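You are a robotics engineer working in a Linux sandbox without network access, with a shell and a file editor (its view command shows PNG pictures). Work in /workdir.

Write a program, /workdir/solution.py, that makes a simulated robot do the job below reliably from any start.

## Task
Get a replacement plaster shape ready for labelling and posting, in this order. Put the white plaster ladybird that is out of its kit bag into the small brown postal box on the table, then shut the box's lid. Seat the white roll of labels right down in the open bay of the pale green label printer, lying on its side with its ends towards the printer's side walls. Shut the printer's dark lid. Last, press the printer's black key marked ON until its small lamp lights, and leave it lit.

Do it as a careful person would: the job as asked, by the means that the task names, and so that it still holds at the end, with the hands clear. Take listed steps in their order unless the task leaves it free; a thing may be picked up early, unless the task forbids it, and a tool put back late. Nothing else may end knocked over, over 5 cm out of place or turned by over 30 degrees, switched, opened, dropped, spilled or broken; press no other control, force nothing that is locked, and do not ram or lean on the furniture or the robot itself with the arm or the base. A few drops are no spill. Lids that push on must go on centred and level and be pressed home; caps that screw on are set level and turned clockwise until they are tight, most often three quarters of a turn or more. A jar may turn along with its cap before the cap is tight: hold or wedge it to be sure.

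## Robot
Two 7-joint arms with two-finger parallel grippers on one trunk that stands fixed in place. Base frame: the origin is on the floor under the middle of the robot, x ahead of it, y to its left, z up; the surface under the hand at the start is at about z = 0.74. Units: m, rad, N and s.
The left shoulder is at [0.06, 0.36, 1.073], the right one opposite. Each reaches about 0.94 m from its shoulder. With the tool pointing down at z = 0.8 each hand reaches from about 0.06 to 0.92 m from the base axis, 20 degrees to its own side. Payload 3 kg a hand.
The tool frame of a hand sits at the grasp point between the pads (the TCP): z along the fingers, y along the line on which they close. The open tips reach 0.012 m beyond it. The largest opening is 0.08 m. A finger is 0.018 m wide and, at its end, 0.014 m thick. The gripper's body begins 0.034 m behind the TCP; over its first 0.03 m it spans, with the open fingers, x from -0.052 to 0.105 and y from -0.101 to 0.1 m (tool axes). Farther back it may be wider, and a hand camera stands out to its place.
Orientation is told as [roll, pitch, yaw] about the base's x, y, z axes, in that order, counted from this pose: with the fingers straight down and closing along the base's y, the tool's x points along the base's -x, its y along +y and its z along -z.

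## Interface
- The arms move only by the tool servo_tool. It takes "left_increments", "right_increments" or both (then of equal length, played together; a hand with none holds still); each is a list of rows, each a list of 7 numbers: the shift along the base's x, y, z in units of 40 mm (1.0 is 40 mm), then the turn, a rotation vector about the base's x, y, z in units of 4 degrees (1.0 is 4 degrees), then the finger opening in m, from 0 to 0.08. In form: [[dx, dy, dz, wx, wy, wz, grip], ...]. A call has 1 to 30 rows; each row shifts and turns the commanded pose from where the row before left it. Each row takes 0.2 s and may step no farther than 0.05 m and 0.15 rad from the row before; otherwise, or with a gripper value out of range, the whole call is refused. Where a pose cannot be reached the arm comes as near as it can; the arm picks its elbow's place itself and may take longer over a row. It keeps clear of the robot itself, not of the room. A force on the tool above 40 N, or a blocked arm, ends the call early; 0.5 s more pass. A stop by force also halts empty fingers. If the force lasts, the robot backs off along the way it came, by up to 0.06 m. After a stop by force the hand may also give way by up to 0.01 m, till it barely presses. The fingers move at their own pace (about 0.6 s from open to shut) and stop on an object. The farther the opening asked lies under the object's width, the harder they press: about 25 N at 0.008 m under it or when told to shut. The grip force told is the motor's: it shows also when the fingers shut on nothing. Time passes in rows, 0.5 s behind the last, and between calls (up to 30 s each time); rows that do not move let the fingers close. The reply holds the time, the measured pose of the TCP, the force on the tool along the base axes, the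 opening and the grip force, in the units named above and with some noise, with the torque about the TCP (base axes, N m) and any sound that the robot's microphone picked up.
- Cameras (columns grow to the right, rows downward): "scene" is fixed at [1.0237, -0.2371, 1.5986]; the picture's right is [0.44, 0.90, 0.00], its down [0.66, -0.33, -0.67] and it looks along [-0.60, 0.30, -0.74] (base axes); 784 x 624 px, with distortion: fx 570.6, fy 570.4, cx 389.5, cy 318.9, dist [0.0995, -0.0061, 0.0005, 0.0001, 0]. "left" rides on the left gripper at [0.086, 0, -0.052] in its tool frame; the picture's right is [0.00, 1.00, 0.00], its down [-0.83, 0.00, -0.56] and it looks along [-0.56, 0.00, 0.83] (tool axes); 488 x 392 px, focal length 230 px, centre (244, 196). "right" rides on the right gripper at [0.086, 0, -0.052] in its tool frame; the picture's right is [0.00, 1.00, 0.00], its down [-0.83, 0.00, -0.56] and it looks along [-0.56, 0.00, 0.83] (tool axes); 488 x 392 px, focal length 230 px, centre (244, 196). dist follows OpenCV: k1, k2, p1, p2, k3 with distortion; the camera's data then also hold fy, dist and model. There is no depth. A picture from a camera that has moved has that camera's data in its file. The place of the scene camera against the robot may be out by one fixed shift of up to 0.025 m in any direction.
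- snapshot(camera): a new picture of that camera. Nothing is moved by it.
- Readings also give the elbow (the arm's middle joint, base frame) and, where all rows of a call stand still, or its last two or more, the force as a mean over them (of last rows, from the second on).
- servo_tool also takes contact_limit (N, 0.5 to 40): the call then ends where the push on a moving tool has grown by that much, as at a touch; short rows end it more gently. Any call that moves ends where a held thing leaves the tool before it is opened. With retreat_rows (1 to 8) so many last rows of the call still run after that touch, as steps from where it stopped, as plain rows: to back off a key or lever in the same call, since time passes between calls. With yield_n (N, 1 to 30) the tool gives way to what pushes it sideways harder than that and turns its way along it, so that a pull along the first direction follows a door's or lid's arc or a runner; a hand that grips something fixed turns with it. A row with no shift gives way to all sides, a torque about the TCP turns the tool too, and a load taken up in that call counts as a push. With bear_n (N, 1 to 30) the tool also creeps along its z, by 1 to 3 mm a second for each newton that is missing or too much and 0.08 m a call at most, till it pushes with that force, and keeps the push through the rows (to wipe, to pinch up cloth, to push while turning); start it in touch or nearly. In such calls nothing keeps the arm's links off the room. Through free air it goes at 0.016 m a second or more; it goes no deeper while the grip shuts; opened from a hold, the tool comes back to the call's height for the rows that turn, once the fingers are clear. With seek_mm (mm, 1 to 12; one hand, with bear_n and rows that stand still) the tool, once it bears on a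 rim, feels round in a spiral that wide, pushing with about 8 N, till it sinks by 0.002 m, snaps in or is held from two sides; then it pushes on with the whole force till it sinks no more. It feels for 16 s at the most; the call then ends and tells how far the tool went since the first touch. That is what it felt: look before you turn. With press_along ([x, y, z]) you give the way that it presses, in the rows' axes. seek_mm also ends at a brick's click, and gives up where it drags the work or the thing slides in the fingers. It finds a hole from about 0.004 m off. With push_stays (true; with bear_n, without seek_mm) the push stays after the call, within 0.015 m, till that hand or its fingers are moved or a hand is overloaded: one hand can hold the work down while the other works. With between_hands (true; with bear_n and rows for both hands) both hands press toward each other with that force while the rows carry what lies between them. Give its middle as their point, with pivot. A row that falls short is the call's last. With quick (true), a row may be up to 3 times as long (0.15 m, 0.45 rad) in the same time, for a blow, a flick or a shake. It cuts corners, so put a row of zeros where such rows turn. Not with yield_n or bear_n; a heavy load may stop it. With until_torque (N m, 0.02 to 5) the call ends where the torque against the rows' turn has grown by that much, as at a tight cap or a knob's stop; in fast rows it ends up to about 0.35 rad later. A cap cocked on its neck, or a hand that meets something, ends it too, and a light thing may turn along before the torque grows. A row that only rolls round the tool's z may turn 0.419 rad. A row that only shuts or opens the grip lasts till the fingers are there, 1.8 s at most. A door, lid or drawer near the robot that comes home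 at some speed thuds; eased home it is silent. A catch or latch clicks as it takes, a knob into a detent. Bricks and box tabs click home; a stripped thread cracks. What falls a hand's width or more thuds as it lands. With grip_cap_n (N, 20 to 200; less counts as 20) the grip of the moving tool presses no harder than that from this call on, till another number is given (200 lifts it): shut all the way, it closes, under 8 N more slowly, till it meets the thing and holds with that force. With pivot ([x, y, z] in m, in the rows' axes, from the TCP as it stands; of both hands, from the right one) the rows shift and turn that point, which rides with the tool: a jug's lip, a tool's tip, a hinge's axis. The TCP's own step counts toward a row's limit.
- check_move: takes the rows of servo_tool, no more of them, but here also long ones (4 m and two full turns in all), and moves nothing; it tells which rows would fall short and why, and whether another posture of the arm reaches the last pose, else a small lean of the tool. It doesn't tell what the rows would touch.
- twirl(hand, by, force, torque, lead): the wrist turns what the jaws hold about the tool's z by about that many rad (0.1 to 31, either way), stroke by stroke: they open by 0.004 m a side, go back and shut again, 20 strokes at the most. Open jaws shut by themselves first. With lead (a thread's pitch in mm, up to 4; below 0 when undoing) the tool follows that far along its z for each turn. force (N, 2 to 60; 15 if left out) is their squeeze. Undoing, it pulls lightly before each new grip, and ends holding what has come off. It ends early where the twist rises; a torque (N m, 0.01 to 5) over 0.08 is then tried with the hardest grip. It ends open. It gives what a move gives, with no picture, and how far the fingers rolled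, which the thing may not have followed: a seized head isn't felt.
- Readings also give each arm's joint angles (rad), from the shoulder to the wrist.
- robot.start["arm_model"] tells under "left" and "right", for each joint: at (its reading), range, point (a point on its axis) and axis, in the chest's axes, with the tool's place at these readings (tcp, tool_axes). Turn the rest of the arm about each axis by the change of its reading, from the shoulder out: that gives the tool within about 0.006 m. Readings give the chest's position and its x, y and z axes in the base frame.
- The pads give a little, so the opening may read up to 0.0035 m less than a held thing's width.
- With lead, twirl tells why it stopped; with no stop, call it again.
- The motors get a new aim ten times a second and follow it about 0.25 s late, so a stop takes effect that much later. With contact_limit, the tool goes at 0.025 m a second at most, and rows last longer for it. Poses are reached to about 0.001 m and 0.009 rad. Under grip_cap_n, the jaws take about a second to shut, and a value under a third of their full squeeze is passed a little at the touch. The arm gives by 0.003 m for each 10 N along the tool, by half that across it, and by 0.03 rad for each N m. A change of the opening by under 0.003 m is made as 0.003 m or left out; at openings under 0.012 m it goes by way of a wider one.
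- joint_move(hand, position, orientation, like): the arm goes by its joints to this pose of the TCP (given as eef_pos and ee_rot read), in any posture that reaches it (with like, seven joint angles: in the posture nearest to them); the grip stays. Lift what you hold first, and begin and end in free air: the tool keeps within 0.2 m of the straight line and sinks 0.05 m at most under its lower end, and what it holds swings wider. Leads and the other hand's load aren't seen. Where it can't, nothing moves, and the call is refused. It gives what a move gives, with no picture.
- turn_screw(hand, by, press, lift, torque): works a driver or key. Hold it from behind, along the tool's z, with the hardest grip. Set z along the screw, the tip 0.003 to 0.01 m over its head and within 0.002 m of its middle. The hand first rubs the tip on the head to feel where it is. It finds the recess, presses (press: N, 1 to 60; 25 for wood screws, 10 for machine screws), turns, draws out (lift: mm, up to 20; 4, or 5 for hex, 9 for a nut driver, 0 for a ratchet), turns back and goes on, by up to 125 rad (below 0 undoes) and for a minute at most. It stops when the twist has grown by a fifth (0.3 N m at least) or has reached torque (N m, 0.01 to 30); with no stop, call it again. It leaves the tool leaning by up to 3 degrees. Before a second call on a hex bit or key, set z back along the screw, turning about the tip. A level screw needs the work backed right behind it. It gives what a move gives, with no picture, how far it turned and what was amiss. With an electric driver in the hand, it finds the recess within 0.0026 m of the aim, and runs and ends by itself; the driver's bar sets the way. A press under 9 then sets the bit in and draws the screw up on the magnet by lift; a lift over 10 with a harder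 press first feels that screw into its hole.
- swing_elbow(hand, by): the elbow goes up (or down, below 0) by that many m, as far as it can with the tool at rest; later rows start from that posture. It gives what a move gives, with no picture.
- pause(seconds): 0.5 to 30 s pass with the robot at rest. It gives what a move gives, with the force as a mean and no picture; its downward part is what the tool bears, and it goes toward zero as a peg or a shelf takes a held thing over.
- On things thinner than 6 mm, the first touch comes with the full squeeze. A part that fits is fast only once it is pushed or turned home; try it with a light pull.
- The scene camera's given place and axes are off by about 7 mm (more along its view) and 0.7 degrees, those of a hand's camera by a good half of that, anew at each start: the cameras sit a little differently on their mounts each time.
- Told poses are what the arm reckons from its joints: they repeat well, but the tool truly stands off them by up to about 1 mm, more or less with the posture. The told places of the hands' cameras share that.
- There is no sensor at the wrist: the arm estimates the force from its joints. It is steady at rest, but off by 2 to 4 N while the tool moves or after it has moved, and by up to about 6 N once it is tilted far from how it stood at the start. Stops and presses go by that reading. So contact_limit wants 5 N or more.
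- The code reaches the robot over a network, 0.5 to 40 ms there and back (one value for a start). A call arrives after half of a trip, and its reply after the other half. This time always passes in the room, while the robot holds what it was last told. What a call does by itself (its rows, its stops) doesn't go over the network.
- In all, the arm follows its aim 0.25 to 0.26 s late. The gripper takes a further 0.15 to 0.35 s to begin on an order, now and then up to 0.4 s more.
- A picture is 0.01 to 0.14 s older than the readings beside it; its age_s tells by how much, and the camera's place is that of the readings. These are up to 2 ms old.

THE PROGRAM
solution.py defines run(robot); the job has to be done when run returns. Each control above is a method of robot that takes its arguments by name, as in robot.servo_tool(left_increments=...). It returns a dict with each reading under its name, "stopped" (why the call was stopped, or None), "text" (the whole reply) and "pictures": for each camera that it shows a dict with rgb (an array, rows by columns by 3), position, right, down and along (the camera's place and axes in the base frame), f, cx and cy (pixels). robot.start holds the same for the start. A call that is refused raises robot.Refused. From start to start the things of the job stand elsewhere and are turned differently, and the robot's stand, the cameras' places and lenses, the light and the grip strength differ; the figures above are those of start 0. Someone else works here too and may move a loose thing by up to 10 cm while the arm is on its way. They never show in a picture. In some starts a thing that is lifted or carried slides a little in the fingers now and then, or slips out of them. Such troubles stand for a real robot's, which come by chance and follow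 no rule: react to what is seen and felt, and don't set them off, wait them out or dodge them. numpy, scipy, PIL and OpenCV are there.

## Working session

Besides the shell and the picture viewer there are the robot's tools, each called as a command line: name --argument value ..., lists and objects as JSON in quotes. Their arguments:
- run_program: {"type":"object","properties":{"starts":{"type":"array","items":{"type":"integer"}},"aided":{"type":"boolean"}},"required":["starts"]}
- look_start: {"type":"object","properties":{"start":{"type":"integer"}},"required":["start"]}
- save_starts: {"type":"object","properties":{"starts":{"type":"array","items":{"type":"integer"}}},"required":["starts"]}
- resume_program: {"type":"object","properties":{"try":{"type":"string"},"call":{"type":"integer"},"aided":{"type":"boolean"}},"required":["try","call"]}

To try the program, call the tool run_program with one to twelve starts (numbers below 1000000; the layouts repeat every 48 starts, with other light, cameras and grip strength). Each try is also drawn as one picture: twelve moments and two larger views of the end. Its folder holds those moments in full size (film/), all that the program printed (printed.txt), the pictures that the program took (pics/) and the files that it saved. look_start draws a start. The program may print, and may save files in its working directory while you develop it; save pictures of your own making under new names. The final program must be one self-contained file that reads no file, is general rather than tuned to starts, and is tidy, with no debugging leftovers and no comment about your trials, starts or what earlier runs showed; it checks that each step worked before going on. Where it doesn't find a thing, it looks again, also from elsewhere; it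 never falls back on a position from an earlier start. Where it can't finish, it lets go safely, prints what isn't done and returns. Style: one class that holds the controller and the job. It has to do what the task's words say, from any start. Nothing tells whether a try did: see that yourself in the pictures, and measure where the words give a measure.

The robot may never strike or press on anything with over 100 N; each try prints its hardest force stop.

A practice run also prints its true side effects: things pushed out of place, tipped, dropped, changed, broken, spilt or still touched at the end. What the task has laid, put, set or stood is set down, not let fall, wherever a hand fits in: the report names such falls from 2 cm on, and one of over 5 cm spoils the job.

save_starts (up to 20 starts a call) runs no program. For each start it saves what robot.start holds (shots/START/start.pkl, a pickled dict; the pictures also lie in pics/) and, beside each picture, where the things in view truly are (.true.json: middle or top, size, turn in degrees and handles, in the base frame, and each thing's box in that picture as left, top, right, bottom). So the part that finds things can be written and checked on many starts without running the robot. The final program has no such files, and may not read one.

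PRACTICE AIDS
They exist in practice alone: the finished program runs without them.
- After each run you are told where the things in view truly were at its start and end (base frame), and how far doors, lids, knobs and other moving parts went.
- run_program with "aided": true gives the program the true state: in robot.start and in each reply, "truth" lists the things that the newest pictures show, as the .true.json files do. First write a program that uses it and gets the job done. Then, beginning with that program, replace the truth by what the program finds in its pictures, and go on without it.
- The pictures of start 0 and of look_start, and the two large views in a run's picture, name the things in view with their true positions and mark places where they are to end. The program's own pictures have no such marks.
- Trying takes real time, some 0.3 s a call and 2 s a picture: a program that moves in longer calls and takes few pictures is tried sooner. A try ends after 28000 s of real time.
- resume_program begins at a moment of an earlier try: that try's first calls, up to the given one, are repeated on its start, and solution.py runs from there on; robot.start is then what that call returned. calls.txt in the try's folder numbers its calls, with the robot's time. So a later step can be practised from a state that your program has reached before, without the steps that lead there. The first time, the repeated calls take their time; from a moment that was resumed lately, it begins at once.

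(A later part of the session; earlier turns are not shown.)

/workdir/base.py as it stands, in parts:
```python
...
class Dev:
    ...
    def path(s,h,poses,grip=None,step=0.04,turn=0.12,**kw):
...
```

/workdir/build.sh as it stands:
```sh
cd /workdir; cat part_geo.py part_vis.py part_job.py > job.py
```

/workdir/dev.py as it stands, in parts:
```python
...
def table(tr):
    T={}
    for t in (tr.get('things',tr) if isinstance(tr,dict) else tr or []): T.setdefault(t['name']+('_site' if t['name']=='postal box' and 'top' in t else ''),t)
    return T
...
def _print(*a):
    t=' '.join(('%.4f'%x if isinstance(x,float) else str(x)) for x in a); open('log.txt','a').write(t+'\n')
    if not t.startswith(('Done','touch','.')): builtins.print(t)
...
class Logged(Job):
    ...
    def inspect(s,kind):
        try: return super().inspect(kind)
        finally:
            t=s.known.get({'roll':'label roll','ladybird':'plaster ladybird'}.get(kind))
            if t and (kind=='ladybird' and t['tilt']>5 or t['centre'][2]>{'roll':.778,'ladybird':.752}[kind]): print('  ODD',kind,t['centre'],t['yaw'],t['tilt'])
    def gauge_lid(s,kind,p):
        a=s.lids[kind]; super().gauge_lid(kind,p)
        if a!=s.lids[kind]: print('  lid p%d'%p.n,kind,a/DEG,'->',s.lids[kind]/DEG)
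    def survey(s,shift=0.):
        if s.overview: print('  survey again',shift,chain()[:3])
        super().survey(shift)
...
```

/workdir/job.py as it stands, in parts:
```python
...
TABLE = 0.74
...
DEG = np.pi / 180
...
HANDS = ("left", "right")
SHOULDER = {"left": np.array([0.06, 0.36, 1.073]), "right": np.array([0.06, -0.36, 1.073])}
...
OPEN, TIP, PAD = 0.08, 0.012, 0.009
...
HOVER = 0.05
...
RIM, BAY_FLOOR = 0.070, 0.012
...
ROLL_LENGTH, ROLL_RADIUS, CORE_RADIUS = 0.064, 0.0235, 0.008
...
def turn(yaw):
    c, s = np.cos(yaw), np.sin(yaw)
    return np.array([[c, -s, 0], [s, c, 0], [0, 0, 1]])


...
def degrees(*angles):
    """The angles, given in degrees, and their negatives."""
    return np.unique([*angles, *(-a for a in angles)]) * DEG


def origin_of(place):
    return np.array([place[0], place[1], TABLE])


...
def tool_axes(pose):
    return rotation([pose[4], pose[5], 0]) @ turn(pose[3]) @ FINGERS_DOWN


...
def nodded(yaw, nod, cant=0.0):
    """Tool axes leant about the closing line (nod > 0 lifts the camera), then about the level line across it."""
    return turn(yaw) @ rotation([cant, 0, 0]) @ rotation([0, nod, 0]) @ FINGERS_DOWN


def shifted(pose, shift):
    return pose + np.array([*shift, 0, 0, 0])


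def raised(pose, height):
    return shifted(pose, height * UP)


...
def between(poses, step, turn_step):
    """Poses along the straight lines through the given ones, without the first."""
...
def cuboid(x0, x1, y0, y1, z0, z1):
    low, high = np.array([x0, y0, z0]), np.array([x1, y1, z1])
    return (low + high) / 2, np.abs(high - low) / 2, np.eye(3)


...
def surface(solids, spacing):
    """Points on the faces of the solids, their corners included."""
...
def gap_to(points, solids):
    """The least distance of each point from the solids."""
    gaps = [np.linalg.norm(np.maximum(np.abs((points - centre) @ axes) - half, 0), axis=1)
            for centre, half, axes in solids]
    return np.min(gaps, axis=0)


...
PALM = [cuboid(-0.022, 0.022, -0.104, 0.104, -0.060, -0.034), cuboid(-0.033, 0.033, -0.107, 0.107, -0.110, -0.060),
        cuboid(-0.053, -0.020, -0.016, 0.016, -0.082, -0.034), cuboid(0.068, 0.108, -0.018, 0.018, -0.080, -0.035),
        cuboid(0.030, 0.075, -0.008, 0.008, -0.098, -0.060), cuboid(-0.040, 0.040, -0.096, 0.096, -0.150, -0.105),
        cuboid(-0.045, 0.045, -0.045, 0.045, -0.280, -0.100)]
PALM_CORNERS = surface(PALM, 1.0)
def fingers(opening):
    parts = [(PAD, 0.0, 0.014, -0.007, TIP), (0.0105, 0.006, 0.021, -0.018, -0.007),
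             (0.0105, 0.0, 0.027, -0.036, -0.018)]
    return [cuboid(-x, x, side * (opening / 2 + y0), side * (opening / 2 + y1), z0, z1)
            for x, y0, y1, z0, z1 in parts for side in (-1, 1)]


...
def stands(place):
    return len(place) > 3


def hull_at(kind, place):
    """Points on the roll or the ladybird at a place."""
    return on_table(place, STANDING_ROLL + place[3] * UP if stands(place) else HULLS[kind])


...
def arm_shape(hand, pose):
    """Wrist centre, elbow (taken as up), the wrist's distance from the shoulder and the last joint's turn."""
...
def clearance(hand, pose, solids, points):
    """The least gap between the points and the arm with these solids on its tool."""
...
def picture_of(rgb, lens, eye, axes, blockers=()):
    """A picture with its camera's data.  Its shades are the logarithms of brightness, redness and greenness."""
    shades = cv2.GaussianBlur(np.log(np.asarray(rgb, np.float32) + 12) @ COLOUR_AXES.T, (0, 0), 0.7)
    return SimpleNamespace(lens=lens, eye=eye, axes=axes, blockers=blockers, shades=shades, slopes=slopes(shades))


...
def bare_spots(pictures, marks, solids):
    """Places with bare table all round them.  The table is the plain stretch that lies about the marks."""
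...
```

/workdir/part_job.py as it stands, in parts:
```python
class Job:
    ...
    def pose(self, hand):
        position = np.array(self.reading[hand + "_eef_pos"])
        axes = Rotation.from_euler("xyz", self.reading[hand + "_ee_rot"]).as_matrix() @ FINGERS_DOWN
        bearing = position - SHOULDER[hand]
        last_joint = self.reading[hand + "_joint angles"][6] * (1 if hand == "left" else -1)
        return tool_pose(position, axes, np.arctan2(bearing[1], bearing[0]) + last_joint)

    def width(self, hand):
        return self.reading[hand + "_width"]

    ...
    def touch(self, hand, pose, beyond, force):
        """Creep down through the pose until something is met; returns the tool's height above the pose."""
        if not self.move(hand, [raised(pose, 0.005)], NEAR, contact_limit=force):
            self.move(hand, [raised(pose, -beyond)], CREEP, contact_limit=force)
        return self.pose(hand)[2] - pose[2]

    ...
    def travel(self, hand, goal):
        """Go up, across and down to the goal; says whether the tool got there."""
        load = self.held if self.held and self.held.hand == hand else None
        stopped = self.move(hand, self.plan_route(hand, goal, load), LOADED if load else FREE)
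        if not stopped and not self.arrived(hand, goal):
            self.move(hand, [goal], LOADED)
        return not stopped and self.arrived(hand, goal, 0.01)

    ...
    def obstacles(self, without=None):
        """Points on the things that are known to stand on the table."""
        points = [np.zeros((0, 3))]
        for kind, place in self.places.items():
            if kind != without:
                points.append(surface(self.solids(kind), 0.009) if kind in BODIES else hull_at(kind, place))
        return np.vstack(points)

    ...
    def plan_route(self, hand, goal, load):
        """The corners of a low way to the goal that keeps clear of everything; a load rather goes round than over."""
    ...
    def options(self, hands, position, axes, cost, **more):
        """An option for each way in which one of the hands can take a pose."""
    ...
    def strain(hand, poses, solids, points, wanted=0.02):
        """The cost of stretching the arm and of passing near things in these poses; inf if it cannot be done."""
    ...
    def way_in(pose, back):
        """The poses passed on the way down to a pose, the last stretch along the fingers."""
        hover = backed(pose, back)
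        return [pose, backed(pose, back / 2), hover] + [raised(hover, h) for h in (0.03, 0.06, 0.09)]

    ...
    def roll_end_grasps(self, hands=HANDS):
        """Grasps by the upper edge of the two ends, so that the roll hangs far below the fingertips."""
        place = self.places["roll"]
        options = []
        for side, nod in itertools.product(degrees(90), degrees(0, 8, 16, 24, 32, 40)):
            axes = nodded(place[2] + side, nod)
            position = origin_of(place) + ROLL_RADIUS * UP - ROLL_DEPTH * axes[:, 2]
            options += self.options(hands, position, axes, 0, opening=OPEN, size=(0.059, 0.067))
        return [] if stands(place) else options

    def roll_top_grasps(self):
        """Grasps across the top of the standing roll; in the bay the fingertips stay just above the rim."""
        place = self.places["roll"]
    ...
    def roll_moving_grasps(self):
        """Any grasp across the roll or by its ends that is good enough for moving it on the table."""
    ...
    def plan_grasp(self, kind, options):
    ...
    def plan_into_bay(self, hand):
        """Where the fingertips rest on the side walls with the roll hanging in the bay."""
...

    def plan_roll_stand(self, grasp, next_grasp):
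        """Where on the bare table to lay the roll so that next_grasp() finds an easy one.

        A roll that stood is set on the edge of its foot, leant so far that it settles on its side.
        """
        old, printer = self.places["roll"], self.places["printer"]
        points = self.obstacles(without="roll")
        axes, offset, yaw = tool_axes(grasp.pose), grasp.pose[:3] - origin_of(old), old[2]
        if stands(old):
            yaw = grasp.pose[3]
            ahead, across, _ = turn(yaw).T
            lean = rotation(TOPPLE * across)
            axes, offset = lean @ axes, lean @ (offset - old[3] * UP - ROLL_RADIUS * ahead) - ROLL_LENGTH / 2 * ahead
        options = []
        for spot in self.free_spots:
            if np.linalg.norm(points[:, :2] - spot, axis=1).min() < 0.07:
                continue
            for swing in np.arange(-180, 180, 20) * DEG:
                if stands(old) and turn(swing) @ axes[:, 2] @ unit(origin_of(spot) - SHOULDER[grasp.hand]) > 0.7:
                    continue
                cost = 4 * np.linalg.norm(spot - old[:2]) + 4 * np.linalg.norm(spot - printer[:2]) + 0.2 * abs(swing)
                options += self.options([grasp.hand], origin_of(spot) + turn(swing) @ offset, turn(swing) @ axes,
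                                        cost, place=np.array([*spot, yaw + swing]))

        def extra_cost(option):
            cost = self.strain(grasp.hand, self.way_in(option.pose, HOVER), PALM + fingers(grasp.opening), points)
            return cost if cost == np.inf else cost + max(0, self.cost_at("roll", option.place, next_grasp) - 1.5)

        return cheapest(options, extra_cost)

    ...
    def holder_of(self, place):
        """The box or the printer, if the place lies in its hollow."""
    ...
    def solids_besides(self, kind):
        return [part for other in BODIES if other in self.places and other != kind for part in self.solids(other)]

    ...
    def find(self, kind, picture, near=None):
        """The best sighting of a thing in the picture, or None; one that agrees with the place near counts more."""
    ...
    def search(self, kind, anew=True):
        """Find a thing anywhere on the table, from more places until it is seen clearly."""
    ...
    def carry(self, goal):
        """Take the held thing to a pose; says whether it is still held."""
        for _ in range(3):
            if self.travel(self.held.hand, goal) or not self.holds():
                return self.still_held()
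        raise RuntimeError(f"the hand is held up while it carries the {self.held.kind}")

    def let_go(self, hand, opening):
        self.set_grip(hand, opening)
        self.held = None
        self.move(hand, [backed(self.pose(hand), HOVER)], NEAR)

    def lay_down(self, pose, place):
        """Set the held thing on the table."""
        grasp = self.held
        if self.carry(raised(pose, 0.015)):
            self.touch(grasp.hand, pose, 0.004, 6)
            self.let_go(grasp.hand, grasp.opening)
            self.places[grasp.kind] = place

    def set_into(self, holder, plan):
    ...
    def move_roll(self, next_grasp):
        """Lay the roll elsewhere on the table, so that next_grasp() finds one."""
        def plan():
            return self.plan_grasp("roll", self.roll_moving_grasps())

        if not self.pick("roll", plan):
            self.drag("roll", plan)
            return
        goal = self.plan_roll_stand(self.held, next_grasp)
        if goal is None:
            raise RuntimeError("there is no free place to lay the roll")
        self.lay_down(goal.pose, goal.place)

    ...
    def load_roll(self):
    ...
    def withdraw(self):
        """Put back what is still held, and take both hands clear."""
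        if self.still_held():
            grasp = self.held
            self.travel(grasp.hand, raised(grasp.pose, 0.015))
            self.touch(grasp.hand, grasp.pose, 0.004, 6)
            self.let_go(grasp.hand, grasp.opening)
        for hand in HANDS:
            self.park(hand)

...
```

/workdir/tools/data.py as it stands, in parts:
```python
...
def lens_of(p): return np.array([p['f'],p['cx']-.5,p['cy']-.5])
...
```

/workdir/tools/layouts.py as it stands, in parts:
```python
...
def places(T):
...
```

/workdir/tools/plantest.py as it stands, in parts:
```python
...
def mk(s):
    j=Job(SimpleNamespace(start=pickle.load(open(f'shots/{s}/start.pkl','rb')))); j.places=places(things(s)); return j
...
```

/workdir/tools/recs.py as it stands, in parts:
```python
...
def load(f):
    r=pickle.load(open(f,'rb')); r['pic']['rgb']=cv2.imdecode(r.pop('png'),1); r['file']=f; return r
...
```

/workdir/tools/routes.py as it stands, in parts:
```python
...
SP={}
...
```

```bash
cd /workdir && mkdir -p v2 && cp part_*.py v2/ && cat tools/routes.py && grep -n "def bare_spots" -A32 part_vis.py && sed -n 470,520p part_job.py && cat tools/plantest.py | head -30
```

```text
"""Routes of the roll (or ladybird) at true places with logged free spots."""
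import os,sys,pickle,time,glob; sys.path[:0]=['/workdir','/workdir/tools']
from plantest import *; from recs import sheet,label
SP={}
for d in sorted(glob.glob('runs/0*')):
    fs=sorted(glob.glob(d+'/p[0-9]*.pkl'))
    if len(fs)>6 and int(d[5:8])>=12: SP[int(d.split('start')[1])%48]=fs[-1]
def do(a):
    s,kind=a
    j=mk(s); j.free_spots=pickle.load(open(SP[s],'rb'))['spots']
    if kind=='roll':
        del j.places['ladybird']; j.lids['box']=0
        ways=[w for w in (j.plan_into_bay(h) for h in HANDS) if w]; hands=[w.hand for w in ways if w.total<min(x.total for x in ways)+3]
        plan=lambda: j.plan_grasp('roll',j.roll_end_grasps(hands)); g=plan()
        if not g:
            g=j.plan_grasp('roll',j.roll_moving_grasps()); j.places['roll']=j.plan_roll_stand(g,plan).place; g=plan()
    else: g=j.plan_grasp('ladybird',j.ladybird_grasps())
    if not g: return None
    j.held=g; j.active=g.hand; g.kind=kind
    points=(on_table(j.places[kind],HULLS[kind])-g.pose[:3])@tool_axes(g.pose)
    g.solid,g.hang=cuboid(*np.c_[points.min(0),points.max(0)].ravel()),points[:,2].max()
    goal=raised(j.plan_into_bay(g.hand).pose,HOLLOWS['printer'].hover) if kind=='roll' else raised(j.plan_into_box().pose,HOLLOWS['box'].hover)
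    j.pose=lambda h: raised(g.pose,.015)
    t=time.process_time(); r=j.plan_route(g.hand,goal,g); t=time.process_time()-t
    path=between([j.pose(0),*r],LOADED,.09); C=np.array([q[:3]+tool_axes(q)@g.solid[0] for q in path])
    over=(gap_to(C*[1,1,0]+(TABLE+.005)*UP,j.solids('printer',False))<.03)&(np.linalg.norm(C[:,:2]-j.places['printer'][:2],axis=1)>.012)
    im=np.zeros((240,240,3),np.uint8); px=lambda p:(int(120-p[1]*300),int(300-p[0]*300))
    if os.environ.get('TOP'):
        u,v=np.meshgrid(np.arange(240),np.arange(240)); G=np.dstack([(300-v)/300,(120-u)/300,0*u+TABLE]); R=run_recs(os.path.dirname(SP[s]))[:4]
        for r in [R[1],R[3],R[0],R[2]]:
            sh=shows(r['picture'],G.reshape(-1,3),j.solids_besides(None)).reshape(240,240); im[sh]=(sample(r['pic']['rgb'][...,::-1].copy(),project(r['picture'],G))*.6)[sh]
    else:
        for p in j.free_spots: cv2.circle(im,px(p),4,(70,70,70),-1)
    far=np.linalg.norm(C[:,None,:2]-j.free_spots,axis=2).min(1)*~over; far[-1]=0
    for p in j.obstacles(): cv2.circle(im,px(p),0,(0,160,0) if p[2]<TABLE+.075 else (0,255,255),-1)
    for c,o in zip(C,over): cv2.circle(im,px(c),1,(0,0,255) if o else (255,255,255),-1)
    return label(im,'%d %s h%.2f o%d/%d f%.2f'%(s,g.hand[0],C[:,2].max()-TABLE,over.sum(),len(C),far.max())),over.sum(),len(C),C[:,2].max()-TABLE,t,far.max()
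if __name__=='__main__':
    with mp.Pool(2) as p: R=[r for r in p.map(do,[(s,sys.argv[1]) for s in sorted(SP)],1) if r]
    sheet([r[0] for r in (R if os.environ.get('TOP') else R)],9,.85); print(len(R),np.mean([r[1:] for r in R],0),np.max([r[1:] for r in R],0))
323:def bare_spots(pictures, marks, solids):
324-    """Places with bare table all round them.  The table is the plain stretch that lies about the marks."""
325-    bare = False
326-    for picture in pictures:
327-        points, shades, shown = from_above(picture, np.mean(TILES, 0), 0.45, 0.0, solids)
328-        steep = np.sqrt(sum((slope ** 2).sum(-1) for slope in slopes(cv2.medianBlur(shades, 3))))
329-        plain = cv2.erode((shown & (steep < 1.5 * EDGE_CONTRAST)).astype(np.uint8), np.ones((3, 3)))
330-        count, stretches = cv2.connectedComponents(plain, connectivity=4)
331-        distance = np.min([np.linalg.norm(points[..., :2] - mark, axis=-1) for mark in marks], 0)
332-        votes = np.bincount(stretches[(distance < 0.08) & (plain > 0)], minlength=count)
333-        bare = bare | (distance < 0.045) | (stretches == np.argmax(votes)) & (votes.max() > 200)
334-    bare = cv2.morphologyEx(bare.astype(np.uint8), cv2.MORPH_CLOSE, np.ones((3, 3)))
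335-    room = cv2.distanceTransform(np.pad(bare, 1), cv2.DIST_L2, 5)[1:-1, 1:-1] * CELL
336-    return points[::8, ::8, :2][room[::8, ::8] > 0.05]
            if kind in self.places:
                offset = (origin_of(place) - origin_of(self.places[kind])) @ turn(self.places[kind][2])
                if (np.abs(offset[:2]) < room.size).all():
                    return kind
        return None

    def solids_besides(self, kind):
        return [part for other in BODIES if other in self.places and other != kind for part in self.solids(other)]

    def sightings(self, kind, picture, near):
        """Fit a thing to the picture at the likely places, about a place or on the whole table."""
        solids = self.solids_besides(kind)
        tiles = TILES if near is None else [near[:2]]
        matches = np.vstack([likely_places(picture, kind, tile, solids) for tile in tiles])
        guesses = list(matches[np.argsort(-matches[:, 0])][:GUESSES[kind], 1:])
        if kind == "box":
            guesses += [guess + [0, 0, np.pi] for guess in guesses]
        for guess in guesses + ([] if near is None else [near[:3]]):
            holder = kind in HULLS and self.holder_of(guess)
            floor = HOLLOWS[holder].floor if holder else 0.0
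            sighting = sighting_of(picture, kind, guess, self.lids.get(kind), floor, solids)
            if kind in HULLS and solids:
                core = on_table(sighting.place, 0.8 * HULLS[kind] + (floor + 0.003) * UP)
                sighting.score *= gap_to(core, solids).min() > 0
            yield sighting

    def find(self, kind, picture, near=None):
        """The best sighting of a thing in the picture, or None; one that agrees with the place near counts more."""
        sightings = list(self.sightings(kind, picture, near))
        if kind == "roll":
            sightings += self.sightings("standing roll", picture, near)
        for sighting in sightings:
            if near is not None and place_change(kind, near, sighting.place) < 0.012:
                sighting.score *= 1.25
        return max((s for s in sightings if s.score > SEEN), key=lambda s: s.score, default=None)

    def gauge_lid(self, kind, picture):
        """If the picture clearly shows the lid open at another angle than was thought, note that."""
        place, solids = self.places[kind], self.solids_besides(kind)
        angles = np.arange(14 * DEG, LIDS[kind].open + 5 * DEG, 2 * DEG)
        scores = [lid_support(picture, kind, place, angle, solids) for angle in angles]
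        best, needed = np.argmax(scores), lid_support(picture, kind, place, self.lids[kind], solids) + 0.25
        if scores[best] > max(SEEN + 0.1, needed) and abs(angles[best] - self.lids[kind]) > 7 * DEG:
            self.lids[kind] = angles[best]

    def survey(self, shift=0.0):
        """Photograph the table from above with each hand's camera."""
        self.overview = []
        for hand in sorted(HANDS, key=lambda hand: hand == self.active):
            self.use(hand, OPEN)
            side = np.sign(SHOULDER[hand][1])
"""All plans at the true places of the 48 layouts."""
import sys,pickle,time; sys.path[:0]=['/workdir','/workdir/tools']
from data import *; import multiprocessing as mp
def mk(s):
    j=Job(SimpleNamespace(start=pickle.load(open(f'shots/{s}/start.pkl','rb')))); j.places=places(things(s)); return j
def f(o): return '%s%4.1f'%(o.hand[0],o.total) if o else ' NONE'
def do(s):
    j=mk(s); o=['%2d'%s]; t=time.time()
    g=j.plan_grasp('ladybird',j.ladybird_grasps()); o+=['lb',f(g)]
    if g: j.held=g; j.active=g.hand; o+=['box',f(j.plan_into_box())]; j.held=None
    else: o+=['mv',f(j.plan_grasp('roll',j.roll_moving_grasps()))]
    del j.places['ladybird']; o+=['lid',f(j.plan_lid('box'))]; j.lids['box']=0
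    ways=[j.plan_into_bay(h) for h in HANDS]; o+=['bay',*map(f,ways)]; ways=[w for w in ways if w]
    hands=[w.hand for w in ways if w.total<min(x.total for x in ways)+3]
    g=j.plan_grasp('roll',j.roll_end_grasps(hands)); o+=['roll',f(g), '     ' if g else f(j.plan_grasp('roll',j.roll_moving_grasps()))]
    del j.places['roll']; o+=['plid',f(j.plan_lid('printer'))]; j.lids['printer']=0; o+=['key',f(j.plan_key()),'%.0fs'%(time.time()-t)]
    return ' '.join(o)
if __name__=='__main__':
    with mp.Pool(2) as p: print('\n'.join(p.map(do,[int(a) for a in sys.argv[1:]] or range(48),1)))
```

```bash
cd /workdir && export OMP_NUM_THREADS=1 OPENBLAS_NUM_THREADS=1 && cat > /tmp/far.py <<'E'
import sys; sys.path[:0]=['/workdir','/workdir/tools']
from routes import *
j=mk(34); j.free_spots=pickle.load(open(SP[34],'rb'))['spots']; del j.places['ladybird']; j.lids['box']=0
g=j.plan_grasp('roll',j.roll_moving_grasps()); ax=tool_axes(g.pose); P=j.places['roll']
print('lying',g.total,g.pose,'nod',np.arcsin(ax[2,0])/DEG,'tcp in roll frame',(g.pose[:3]-origin_of(P))@turn(P[2]),'axes',turn(P[2]).T@ax,'reach',arm_shape(g.hand,g.pose)[2])
j.places['roll']=place=np.array([.911,.079,0,0])
res=[]
for yaw,nod,cant,dx in itertools.product(np.arange(0,360,10)*DEG,degrees(30,36,42,48,54),degrees(0,7,14),(.007,0,-.004)):
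    axes=nodded(yaw,nod,cant); position=origin_of(place)-axes@[-np.sign(nod)*dx,0,TIP]
    lowest=(surface(fingers(.047),1.0)@axes[2]).min(); position[2]=TABLE-lowest+ROLL_LENGTH-.022
    for o in j.options(HANDS,position,axes,0,opening=.064,size=(.042,.05)):
        r=j.plan_grasp('roll',[o])
        if r: res.append((r.total,r.hand,yaw/DEG,nod/DEG,cant/DEG,dx,arm_shape(r.hand,r.pose)[2]))
print(len(res)); [print(r[1],np.round([r[0],*r[2:]],3)) for r in sorted(res)[:14]]
print([ (np.round([r[0],*r[2:]],3)) for r in sorted(res) if r[4]==0][:8])
E
python3 /tmp/far.py
```

```text
lying 11.052809454669303 [ 0.894  0.097  0.768  1.883 -0.625 -0.463] nod 41.64541857433318 tcp in roll frame [-0.028 -0.001  0.028] axes [[ 0.731  0.     0.682]
 [-0.153 -0.974  0.165]
 [ 0.665 -0.225 -0.713]] reach 0.7138094074320235
66
left [  5.597 340.    -36.    -14.     -0.004   0.711]
left [  5.929 340.    -42.    -14.     -0.004   0.705]
left [  6.033 340.    -42.    -14.      0.      0.707]
left [  6.19  330.    -42.    -14.     -0.004   0.71 ]
left [  6.293 330.    -42.    -14.      0.      0.712]
left [  6.511 340.    -42.     -7.     -0.004   0.705]
left [  6.532 300.    -42.     14.     -0.004   0.711]
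left [  6.592 340.    -36.     -7.     -0.004   0.711]
left [  6.599 330.    -42.     -7.     -0.004   0.708]
left [  6.667 120.     42.    -14.     -0.004   0.711]
left [  6.702 330.    -42.     -7.      0.      0.711]
left [  6.761 340.    -42.     -7.      0.      0.707]
left [  6.806 120.     48.    -14.     -0.004   0.709]
left [  6.844 340.    -42.    -14.      0.007   0.712]
[array([  7.33 , 130.   ,  54.   ,   0.   ,  -0.004,   0.71 ]), array([  7.496, 130.   ,  54.   ,   0.   ,   0.   ,   0.712]), array([ 10.546, 320.   , -42.   ,   0.   ,  -0.004,   0.711]), array([ 10.903, 320.   , -42.   ,   0.   ,   0.   ,   0.713])]
```

```bash
cd /workdir && export OMP_NUM_THREADS=1 OPENBLAS_NUM_THREADS=1 && nproc && cat > tools/stagetest.py <<'E'
"""Staging moves: for the layouts whose roll (also shifted at random) has no end grasp."""
import sys; sys.path[:0]=['/workdir','/workdir/tools']
from routes import *
def setup(s,k):
    j=mk(s); j.free_spots=pickle.load(open(SP[s],'rb'))['spots']; del j.places['ladybird']; j.lids['box']=0
    if k:
        rng=np.random.default_rng(100*s+k); a=rng.uniform(0,6.28); j.places['roll']=j.places['roll']+[*(rng.uniform(.04,.1)*turn(a)[:2,0]),rng.uniform(-.5,.5)]
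        if gap_to(hull_at('roll',j.places['roll']),j.solids_besides(None)).min()<.01 or np.linalg.norm(j.free_spots-j.places['roll'][:2],axis=1).min()>.045: return None,None
    ways=[w for w in (j.plan_into_bay(h) for h in HANDS) if w]; hands=[w.hand for w in ways if w.total<min(x.total for x in ways)+3]
    return j,lambda: j.plan_grasp('roll',j.roll_end_grasps(hands))
def hold(j,g):
    j.held=g; j.active=g.hand; g.kind='roll'; points=(hull_at('roll',j.places['roll'])-g.pose[:3])@tool_axes(g.pose)
    g.solid,g.hang=cuboid(*np.c_[points.min(0),points.max(0)].ravel()),points[:,2].max(); j.pose=lambda h: raised(g.pose,.015)
def do(a):
    j,plan=setup(*a)
    if not j or plan(): return None
    P=j.places['roll']; far=min(np.linalg.norm(P[:2]-SHOULDER[h][:2]) for h in HANDS)
    g=j.plan_grasp('roll',j.roll_moving_grasps())
    if not g: return '%2d %d far %.3f NO GRASP'%(*a,far)
    st=j.plan_roll_stand(g,plan); hold(j,g)
    if not st: return '%2d %d far %.3f NO STAND'%(*a,far)
    goal=raised(st.pose,.015); t=time.process_time(); r=j.plan_route(g.hand,goal,g); t=time.process_time()-t; way=between([j.pose(0),*r],.015,.15)
    pts=j.obstacles('roll'); S=PALM+fingers(OPEN)+[g.solid]; low=between([j.pose(0),goal],.015,.15)
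    bare=[np.linalg.norm(j.free_spots-q[:2],axis=1).min() for q in low]
    return '%2d %d far %.3f cost %4.1f off %4.0f nod %3.0f | lift %3.0f len %3.0f turn %4.0f | low: gap0 %3.0f gap %3.0f bare %3.0f palm %3.0f %.1fs'%(*a,far,g.total,1e3*abs(((g.pose[:3]+.007*tool_axes(g.pose)[:,2]-origin_of(P))@turn(P[2]))[0]),np.arcsin(tool_axes(g.pose)[2,0])/DEG,
        1e3*(max(q[2] for q in way)-g.pose[2]),1e3*np.linalg.norm(goal[:2]-g.pose[:2]),(goal[3]-g.pose[3])/DEG,1e3*clearance(g.hand,j.pose(0),S,pts),1e3*min(clearance(g.hand,q,S,pts) for q in low),1e3*max(bare),1e3*(goal[2]+(PALM_CORNERS@tool_axes(goal)[2]).min()-TABLE),t)
if __name__=='__main__':
    with mp.Pool(2) as p: R=p.map(do,[(s,k) for s in sorted(SP) for k in range(int(sys.argv[1]))],1)
    print(len(R),'cases'); print('\n'.join(filter(None,R)))
E
time python3 tools/stagetest.py 5
```

```text
1
225 cases
 3 2 far 0.817 cost  2.7 off    0 nod -12 | lift  56 len  90 turn   -0 | low: gap0  86 gap  22 bare  16 palm  57 0.0s
 5 0 far 0.814 cost  2.0 off    0 nod -12 | lift  56 len 115 turn   -0 | low: gap0  94 gap  51 bare  91 palm  57 0.0s
 7 0 far 0.752 cost  0.1 off    0 nod   0 | lift  50 len 118 turn    0 | low: gap0  83 gap  19 bare  60 palm  98 0.0s
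 7 1 far 0.849 cost  3.0 off    0 nod -22 | lift  52 len 129 turn  -40 | low: gap0  47 gap  38 bare  31 palm  54 0.0s
11 0 far 0.815 cost  2.1 off    0 nod -12 | lift  51 len 277 turn    0 | low: gap0  39 gap  11 bare 116 palm  75 0.1s
11 1 far 0.856 cost  3.3 off    0 nod -22 | lift  82 len 286 turn    0 | low: gap0  25 gap   0 bare 110 palm  54 0.2s
11 3 far 0.803 cost  1.6 off    0 nod -12 | lift  51 len 346 turn    0 | low: gap0  47 gap   5 bare 116 palm  75 0.1s
18 0 far 0.874 cost  8.1 off    3 nod  37 | lift  61 len 101 turn    0 | low: gap0  23 gap  27 bare  41 palm  51 0.0s
26 0 far 0.854 cost  3.5 off    0 nod -22 | lift  61 len 202 turn  -20 | low: gap0  97 gap  28 bare  86 palm  37 0.0s
26 1 far 0.851 cost  3.4 off    0 nod -22 | lift  61 len 243 turn  -20 | low: gap0 208 gap  44 bare  78 palm  37 0.0s
26 4 far 0.799 cost  1.7 off    0 nod -12 | lift  56 len 148 turn  -40 | low: gap0  79 gap  41 bare  27 palm  57 0.0s
34 0 far 0.894 cost 11.1 off   23 nod  42 | lift  83 len 129 turn   20 | low: gap0  30 gap  24 bare  61 palm  29 0.0s
35 2 far 0.871 cost  7.7 off    2 nod  48 | lift  62 len 180 turn    0 | low: gap0  79 gap  31 bare  62 palm  35 0.0s
35 3 far 0.855 cost  4.7 off    0 nod -22 | lift  61 len 173 turn    0 | low: gap0  24 gap   0 bare  69 palm  35 0.0s
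39 0 far 0.815 cost  2.3 off    0 nod -12 | lift  51 len  48 turn  -20 | low: gap0  47 gap  31 bare  16 palm  75 0.0s
39 1 far 0.737 cost  0.1 off    0 nod   0 | lift  50 len  46 turn   20 | low: gap0  81 gap  34 bare  14 palm  98 0.0s
40 4 far 0.808 cost  2.3 off    0 nod -12 | lift  56 len  62 turn    0 | low: gap0  66 gap  27 bare  15 palm  57 0.0s
44 2 far 0.814 cost  2.2 off    0 nod -12 | lift  56 len 223 turn   -0 | low: gap0  46 gap  18 bare  66 palm  57 0.1s
45 0 far 0.837 cost  3.4 off    0 nod -22 | lift  61 len 116 turn    0 | low: gap0  86 gap  29 bare  56 palm  37 0.0s
46 0 far 0.877 cost  6.0 off    0 nod  29 | lift  64 len 187 turn    0 | low: gap0  60 gap  20 bare  82 palm  39 0.0s
46 1 far 0.837 cost  3.2 off    0 nod -22 | lift  61 len 178 turn  -40 | low: gap0  85 gap  24 bare  38 palm  37 0.0s
46 2 far 0.793 cost  1.3 off    0 nod -12 | lift  51 len 107 turn   20 | low: gap0  78 gap  32 bare  35 palm  75 0.0s
46 3 far 0.834 cost  3.0 off    0 nod -22 | lift  52 len 197 turn    0 | low: gap0 140 gap  39 bare  32 palm  54 0.0s
real	0m40.300s
user	1m17.203s
sys	0m0.287s
```

```bash
cd /workdir && export OMP_NUM_THREADS=1 OPENBLAS_NUM_THREADS=1 && cat runs/023_start248/printed.txt && cat > /tmp/f248.py <<'E'
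import sys,json; sys.path[:0]=['/workdir','/workdir/tools']
from routes import *
j=mk(248%48); print(j.places)
fs=sorted(glob.glob('runs/023_start248/pics/*.png'))[-6:]
for f in fs:
    c=json.load(open(f[:-4]+'.json')); rgb=cv2.imread(f)[...,::-1].copy()
    p=picture_of(rgb,lens_of(c),np.array(c['position']),np.column_stack([c['right'],c['down'],c['along']]),[])
    r=j.find('roll',p,j.places['roll'])
    print(f[-13:],r and (r.place,r.place[2]/DEG,r.score,[np.linalg.norm(r.place[:2]-SHOULDER[h][:2]) for h in HANDS],[np.arctan2(*(r.place[:2]-SHOULDER[h][:2])[::-1])/DEG for h in HANDS]))
E
python3 /tmp/f248.py
```

```text
Done: find the things
Done: put the ladybird into the box
Done: shut the box
Stopped: no hand can get at the roll where it lies. Not done: seat the roll in the printer; shut the printer; switch the printer on.
{'ladybird': array([0.872, 0.177, 2.531]), 'roll': array([0.91 , 0.113, 1.379]), 'box': array([ 0.448, -0.108,  0.244]), 'printer': array([ 0.767,  0.016, -2.57 ])}
/051_left.png None
/064_left.png None
/066_left.png (array([0.909, 0.116, 1.365]), np.float64(78.18358989615437), np.float64(1.18066879138897), [np.float64(0.8836706084646129), np.float64(0.9733077831842668)], [np.float64(-16.056269674048046), np.float64(29.250971846060256)])
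/068_left.png (array([0.964, 0.133, 2.652]), np.float64(151.96852568773613), np.float64(0.6540016976776606), [np.float64(0.9322459224544591), np.float64(1.0299834959131942)], [np.float64(-14.08148957678033), np.float64(28.60876299527131)])
/071_left.png (array([0.984, 0.146, 2.347]), np.float64(134.45208649916617), np.float64(0.7969468031714615), [np.float64(0.9485144303819432), np.float64(1.0534543410664636)], [np.float64(-13.045714712057988), np.float64(28.699988961925683)])
/073_left.png (array([0.986, 0.146, 2.342]), np.float64(134.2045115122878), np.float64(0.8137691630327553), [np.float64(0.9499941739514367), np.float64(1.0546570246702476)], [np.float64(-13.036812183445821), np.float64(28.652447231108212)])
```

```bash
cd /workdir && export OMP_NUM_THREADS=1 OPENBLAS_NUM_THREADS=1 && python3 - <<'E'
s=open('part_job.py').read()
def rep(a,b):
    global s
    assert s.count(a)==1,a
    s=s.replace(a,b)
rep('''        place = self.places["roll"]
        options = []
        for yaw, nod in itertools.product(np.arange(0, 360, 15) * DEG, np.arange(-36, 13, 6) * DEG):
            axes = nodded(yaw, nod)
            position = origin_of(place) - axes @ [np.clip(-0.02 * nod, -0.007, 0.007), 0, TIP]
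            lowest = (surface(fingers(0), 1.0) @ axes[2]).min()
            position[2] = TABLE - lowest + (RIM + 0.0012 if self.holder_of(place) else ROLL_LENGTH - 0.016)
            options += self.options(HANDS, position, axes, 0, opening=0.064, size=(0.042, 0.05))
        return options
''','''        place, tips = self.places["roll"], surface(fingers(0), 1.0)
        leans, height = [(nod, 0, 0.007) for nod in np.arange(-36, 13, 6) * DEG], RIM + 0.0012
        if not self.holder_of(place):
            leans += itertools.product(degrees(36, 42, 48), degrees(0, 7, 14), (0.007, 0.0))
            height = ROLL_LENGTH - 0.018
        options = []
        for yaw, (nod, cant, depth) in itertools.product(np.arange(0, 360, 15) * DEG, leans):
            axes = nodded(yaw, nod, cant)
            position = origin_of(place) - axes @ [np.clip(-0.02 * nod, -depth, depth), 0, TIP]
            position[2] = TABLE + height - (tips @ axes[2]).min()
            options += self.options(HANDS, position, axes, abs(cant) / (10 * DEG) + 100 * (0.007 - depth),
                                    opening=0.064 + 0.03 * abs(cant), size=(0.042, 0.055))
        return options
''')
rep('''            yaw = grasp.pose[3]
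''','''            yaw = grasp.pose[3] + np.pi * (axes[2, 0] > np.sin(20 * DEG))
''')
rep('''    def lay_down(self, pose, place):
        """Set the held thing on the table."""
        grasp = self.held
        if self.carry(raised(pose, 0.015)):
            self.touch(grasp.hand, pose, 0.004, 6)
            self.let_go(grasp.hand, grasp.opening)
            self.places[grasp.kind] = place
''','''    def set_down(self, pose, place):
        """Set the held thing on the table from just above it."""
        grasp = self.held
        self.touch(grasp.hand, pose, 0.004, 6)
        self.let_go(grasp.hand, grasp.opening)
        self.places[grasp.kind] = place

    def lay_down(self, pose, place):
        """Carry the held thing to a place on the table and set it down."""
        if self.carry(raised(pose, 0.015)):
            self.set_down(pose, place)
''')
rep('''        """Lay the roll elsewhere on the table, so that next_grasp() finds one."""
''','''        """Lay the roll elsewhere on the table, so that next_grasp() finds one.

        If only one end of it is within reach, it is not carried but drawn nearer, until its middle is.
        """
''')
rep('''        goal = self.plan_roll_stand(self.held, next_grasp)
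        if goal is None:
''','''        goal = self.plan_roll_draw(self.held)
        if goal:
            self.set_down(goal.pose, goal.place)
            return
        goal = self.plan_roll_stand(self.held, next_grasp)
        if goal is None:
''')
rep('''    def plan_roll_stand(self, grasp, next_grasp):
''','''    def plan_roll_draw(self, grasp):
        """For a lying roll held near an end: where to draw it, endwise, so that its middle comes to that place."""
        old = self.places["roll"]
        along = turn(old[2])[:, 0]
        shift = along * ((grasp.pose[:3] - origin_of(old)) @ along)
        if stands(old) or np.linalg.norm(shift) < 0.018:
            return None
        goal = SimpleNamespace(pose=shifted(grasp.pose, shift), place=old + [*shift[:2], 0])
        cost = self.strain(grasp.hand, self.way_in(goal.pose, HOVER), PALM + fingers(grasp.opening) + [grasp.solid],
                           self.obstacles(without="roll"))
        return goal if cost < np.inf else None

    def plan_roll_stand(self, grasp, next_grasp):
''')
rep('''            self.travel(grasp.hand, raised(grasp.pose, 0.015))
            self.touch(grasp.hand, grasp.pose, 0.004, 6)
            self.let_go(grasp.hand, grasp.opening)
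''','''            self.travel(grasp.hand, raised(grasp.pose, 0.015))
            self.set_down(grasp.pose, self.places[grasp.kind])
''')
open('part_job.py','w').write(s)
E
sh build.sh; cat > /tmp/far2.py <<'E'
import sys; sys.path[:0]=['/workdir','/workdir/tools']
from stagetest import *
for s in (34,8,46,18):
    j,plan=setup(s,0); P0=j.places['roll']
    for k in range(3):
        g=plan()
        if g: print(s,'end grasp',f(g)); break
        g=j.plan_grasp('roll',j.roll_moving_grasps()); hold(j,g); d=j.plan_roll_draw(g); st=d or j.plan_roll_stand(g,plan)
        print(s,'grasp',f(g),(g.pose[:3]-origin_of(j.places['roll']))@turn(j.places['roll'][2]),'draw' if d else 'stand',st.place); j.places['roll']=st.place; j.held=None
    for d in ([0,0],[.005,.007],[.012,0],[0,.03],[-.02,-.01]):
        j.places['roll']=np.array([*(P0[:2]+d),0,0]); t=time.process_time()
        g=j.plan_grasp('roll',j.roll_moving_grasps()); st=g and j.plan_roll_stand(g,plan)
        print('   standing far %.3f'%np.linalg.norm(j.places['roll'][:2]-SHOULDER['left'][:2]),f(g),g and np.round(np.arcsin(tool_axes(g.pose)[2,:2])/DEG),f(st),st and np.round(np.arcsin(tool_axes(st.pose)[2,:2])/DEG),st and st.place,'%.0fs'%(time.process_time()-t))
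E
python3 /tmp/far2.py
```

```text
34 grasp l11.1 [-0.028 -0.001  0.028] draw [ 0.895  0.098 -1.169]
34 grasp l 6.5 [-0.004 -0.001  0.029] stand [ 0.794  0.126 -1.169]
34 end grasp l 1.0
   standing far 0.894 l 7.3 [-42.  -7.] l 3.7 [18. -6.] [0.746 0.126 0.571] 2s
   standing far 0.896 l 7.8 [-42.  -7.] l 3.7 [18. -6.] [0.746 0.126 0.571] 2s
   standing far 0.905 l13.0 [-48.  -7.] l 3.0 [12. -6.] [ 0.722  0.126 -0.207] 1s
   standing far 0.884 l 6.0 [-36.   0.] l 4.2 [24. -0.] [ 0.794  0.126 -2.182] 2s
   standing far 0.878 l 7.4 [-42.  -0.] l 3.5 [18. -0.] [ 0.698  0.102 -1.047] 2s
8 end grasp l 7.0
   standing far 0.885 l 5.1 [-36.   0.] l 4.2 [24.  0.] [ 0.674  0.198 -0.262] 1s
   standing far 0.888 l 5.1 [-36.   0.] l 4.2 [24. -0.] [ 0.674  0.198 -0.262] 1s
   standing far 0.897 l 6.3 [-42.  -0.] l 3.5 [18. -0.] [ 0.698  0.198 -0.262] 1s
   standing far 0.877 l 4.4 [-30.   0.] l 4.9 [30. -0.] [0.818 0.174 1.833] 1s
   standing far 0.869 l 5.5 [-36.  -7.] l 4.3 [24. -5.] [ 0.65   0.174 -0.484] 1s
46 grasp l 6.0 [ 0.004 -0.001  0.029] stand [ 0.722  0.006 -2.758]
46 end grasp r 1.0
   standing far 0.877 l 4.5 [-30.   0.] l 5.1 [30. -0.] [0.722 0.006 1.134] 1s
   standing far 0.879 l 4.5 [-30.   0.] l 5.1 [30. -0.] [0.722 0.006 1.134] 1s
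   standing far 0.888 l 5.1 [-36.  -0.] l 4.6 [24. -0.] [0.722 0.006 1.134] 2s
   standing far 0.868 l 4.1 [-30.   0.] l 5.2 [30.  0.] [0.722 0.006 1.134] 1s
   standing far 0.861 l 3.8 [-24.   0.] l 5.6 [36.  0.] [0.722 0.03  1.134] 1s
18 grasp l 8.1 [-0.005  0.015  0.043] stand [0.818 0.174 0.209]
18 end grasp l 1.2
   standing far 0.874 l 6.6 [-42.   0.] l 3.6 [18.  0.] [ 0.77   0.222 -1.396] 2s
   standing far 0.876 l 6.3 [-36.   0.] l 4.4 [24.  0.] [ 0.794  0.222 -1.833] 2s
   standing far 0.885 l 7.0 [-42.   0.] l 3.7 [18.  0.] [ 0.77   0.222 -1.484] 2s
   standing far 0.866 l 4.1 [-24.  -0.] l 5.5 [36. -0.] [0.818 0.174 1.833] 1s
   standing far 0.857 l 4.2 [-24.   0.] l 5.5 [36. -0.] [0.794 0.174 1.833] 1s
```

```bash
cd /workdir && cat > resumetest.py <<'E'
from dev import *
import dev
class Rest(Logged):
    """from a state with the box shut: the printer's steps only"""
    def work(s):
        s.places['box']=np.array([.462,-.153,-104*DEG]); s.lids['box']=0
        s.survey()
        for kind in ('printer','roll'): s.search(kind,anew=False)
        s.free_spots=bare_spots(s.overview,[s.places['roll'][:2],np.array([.679,.066])],s.solids_besides(None))
        s.gauge_lid('printer',s.inspect('printer'))
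        try: s.load_roll(); dev._print('LOADED',s.reading['time'])
        except RuntimeError as e: dev._print('FAILED',e)
        s.withdraw()
    def close_on(s,kind,g):
        r=super().close_on(kind,g); dev._print('  grasp',r,np.round(np.arcsin(tool_axes(g.pose)[2,:2])/DEG),s.width(g.hand)); return r
E
cat > solution.py <<'E'
import sys; sys.path.insert(0,"/workdir")
from resumetest import *
def run(robot): Rest(robot).work()
E
```

```text
(no output)
```

resume_program --try "029_start322" --call 64 --aided true

```text
start 322: the program ran to its end; ended at 264 s after 62 calls; force stops 0; side effects: none; picture: runs/030_start322/film.png
truly, at the start (base frame, m): plaster ladybird middle [0.679, 0.066, 0.746], turned 110.0 degrees; postal box top [0.463, -0.153, 0.743], turned -103.0 degrees; postal box lid middle [0.575, -0.18, 0.845], turned to 130.0 degrees (shut 0.0, open 130.0); label roll middle [0.906, 0.072, 0.764], turned -67.0 degrees; label roll bay top [0.818, -0.032, 0.752], turned -105.0 degrees; printer lid middle [0.869, -0.046, 0.848], turned to 110.0 degrees (shut 0.0, open 110.0); printer power key middle [0.773, 0.011, 0.81], slid to -0.0 (shut 0.0, open 0.002); postal box middle [0.463, -0.153, 0.762], turned -103.0 degrees; printer print key middle [0.757, -0.047, 0.81], slid to -0.0 (shut 0.0, open 0.002)
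truly, at the end (base frame, m): postal box top [0.462, -0.153, 0.743], turned -104.0 degrees; postal box lid middle [0.454, -0.151, 0.785], turned to -0.0 degrees (shut 0.0, open 130.0); label roll middle [0.814, -0.032, 0.776], turned 74.0 degrees; printer lid middle [0.869, -0.046, 0.848], turned to 110.0 degrees (shut 0.0, open 110.0); printer power key middle [0.773, 0.011, 0.81], slid to -0.0 (shut 0.0, open 0.002)
truly, parts that move: postal box lid turns from 0 (shut) to 130 (open) degrees: 130 at the start, -0 to 130 on the way, -0 at the end; printer lid turns from 0 (shut) to 110 (open) degrees: 110 at the start, 110 to 110 on the way, 110 at the end; printer power key slides from 0 (shut) to 2 (open) mm: -0 at the start, -0 to -0 on the way, -0 at the end; printer print key slides from 0 (shut) to 2 (open) mm: -0 at the start, -0 to -0 on the way, -0 at the end; card carton right flap turns from 0 (shut) to -90 (open) degrees: -90 at the start, -90 to -90 on the way, -90 at the end; ink pad lid turns from 0 (shut) to 165 (open) degrees: -0 at the start, -0 to -0 on the way, -0 at the end; self-seal flap turns from 0 (shut) to 165 (open) degrees: 0 at the start, 0 to 0 on the way, 0 at the end; blue paint lid turns from 0 (shut) to 150 (open) degrees: -0 at the start, -0 to -0 on the way, -0 at the end
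  find p5 t184 roll watch/inspect/load_roll 1.24 [0.911 0.08  0.    0.   ] err 42.6 moved 1
  move_roll [0.911 0.08  0.    0.   ]
  find p6 t188 roll watch/recheck/pick None  err 0.0 moved 0
  find p7 t190 roll watch/inspect/recheck 1.24 [0.91 0.08 0.   0.  ] err 42.6 moved 1
  grasp True [-42.  -7.] 0.0480
  find p9 t213 roll watch/inspect/load_roll 0.99 [0.666 0.114 2.68 ] err 1.2 moved 15
  STOP t226 ['close_on', 'pick'] stopped in row 2 (left hand): the held thing left the tool; the commanded pose is now the measured one [ 0.666  0.114  0.806  1.11  -0.004  0.003] 0.0536
  grasp True [ 0. -0.] 0.0536
  STOP t226 ['travel', 'carry'] stopped in row 1 (left hand): the held thing left the tool; the commanded pose is now the measured one [ 0.666  0.114  0.812  1.11  -0.004  0.002] 0.0000
  travel short t226 ['carry', 'set_into'] left [ 0.803 -0.027  0.885 -0.265 -0.114 -0.421] [-0.137  0.14  -0.073  1.375  0.11   0.423] [0.504, 0.682, -0.126, 1.791, 0.136, 0.677, 1.41]
The roll slipped out of the fingers.
  grasp True [0. 0.] 0.0635
LOADED 260.1000
```

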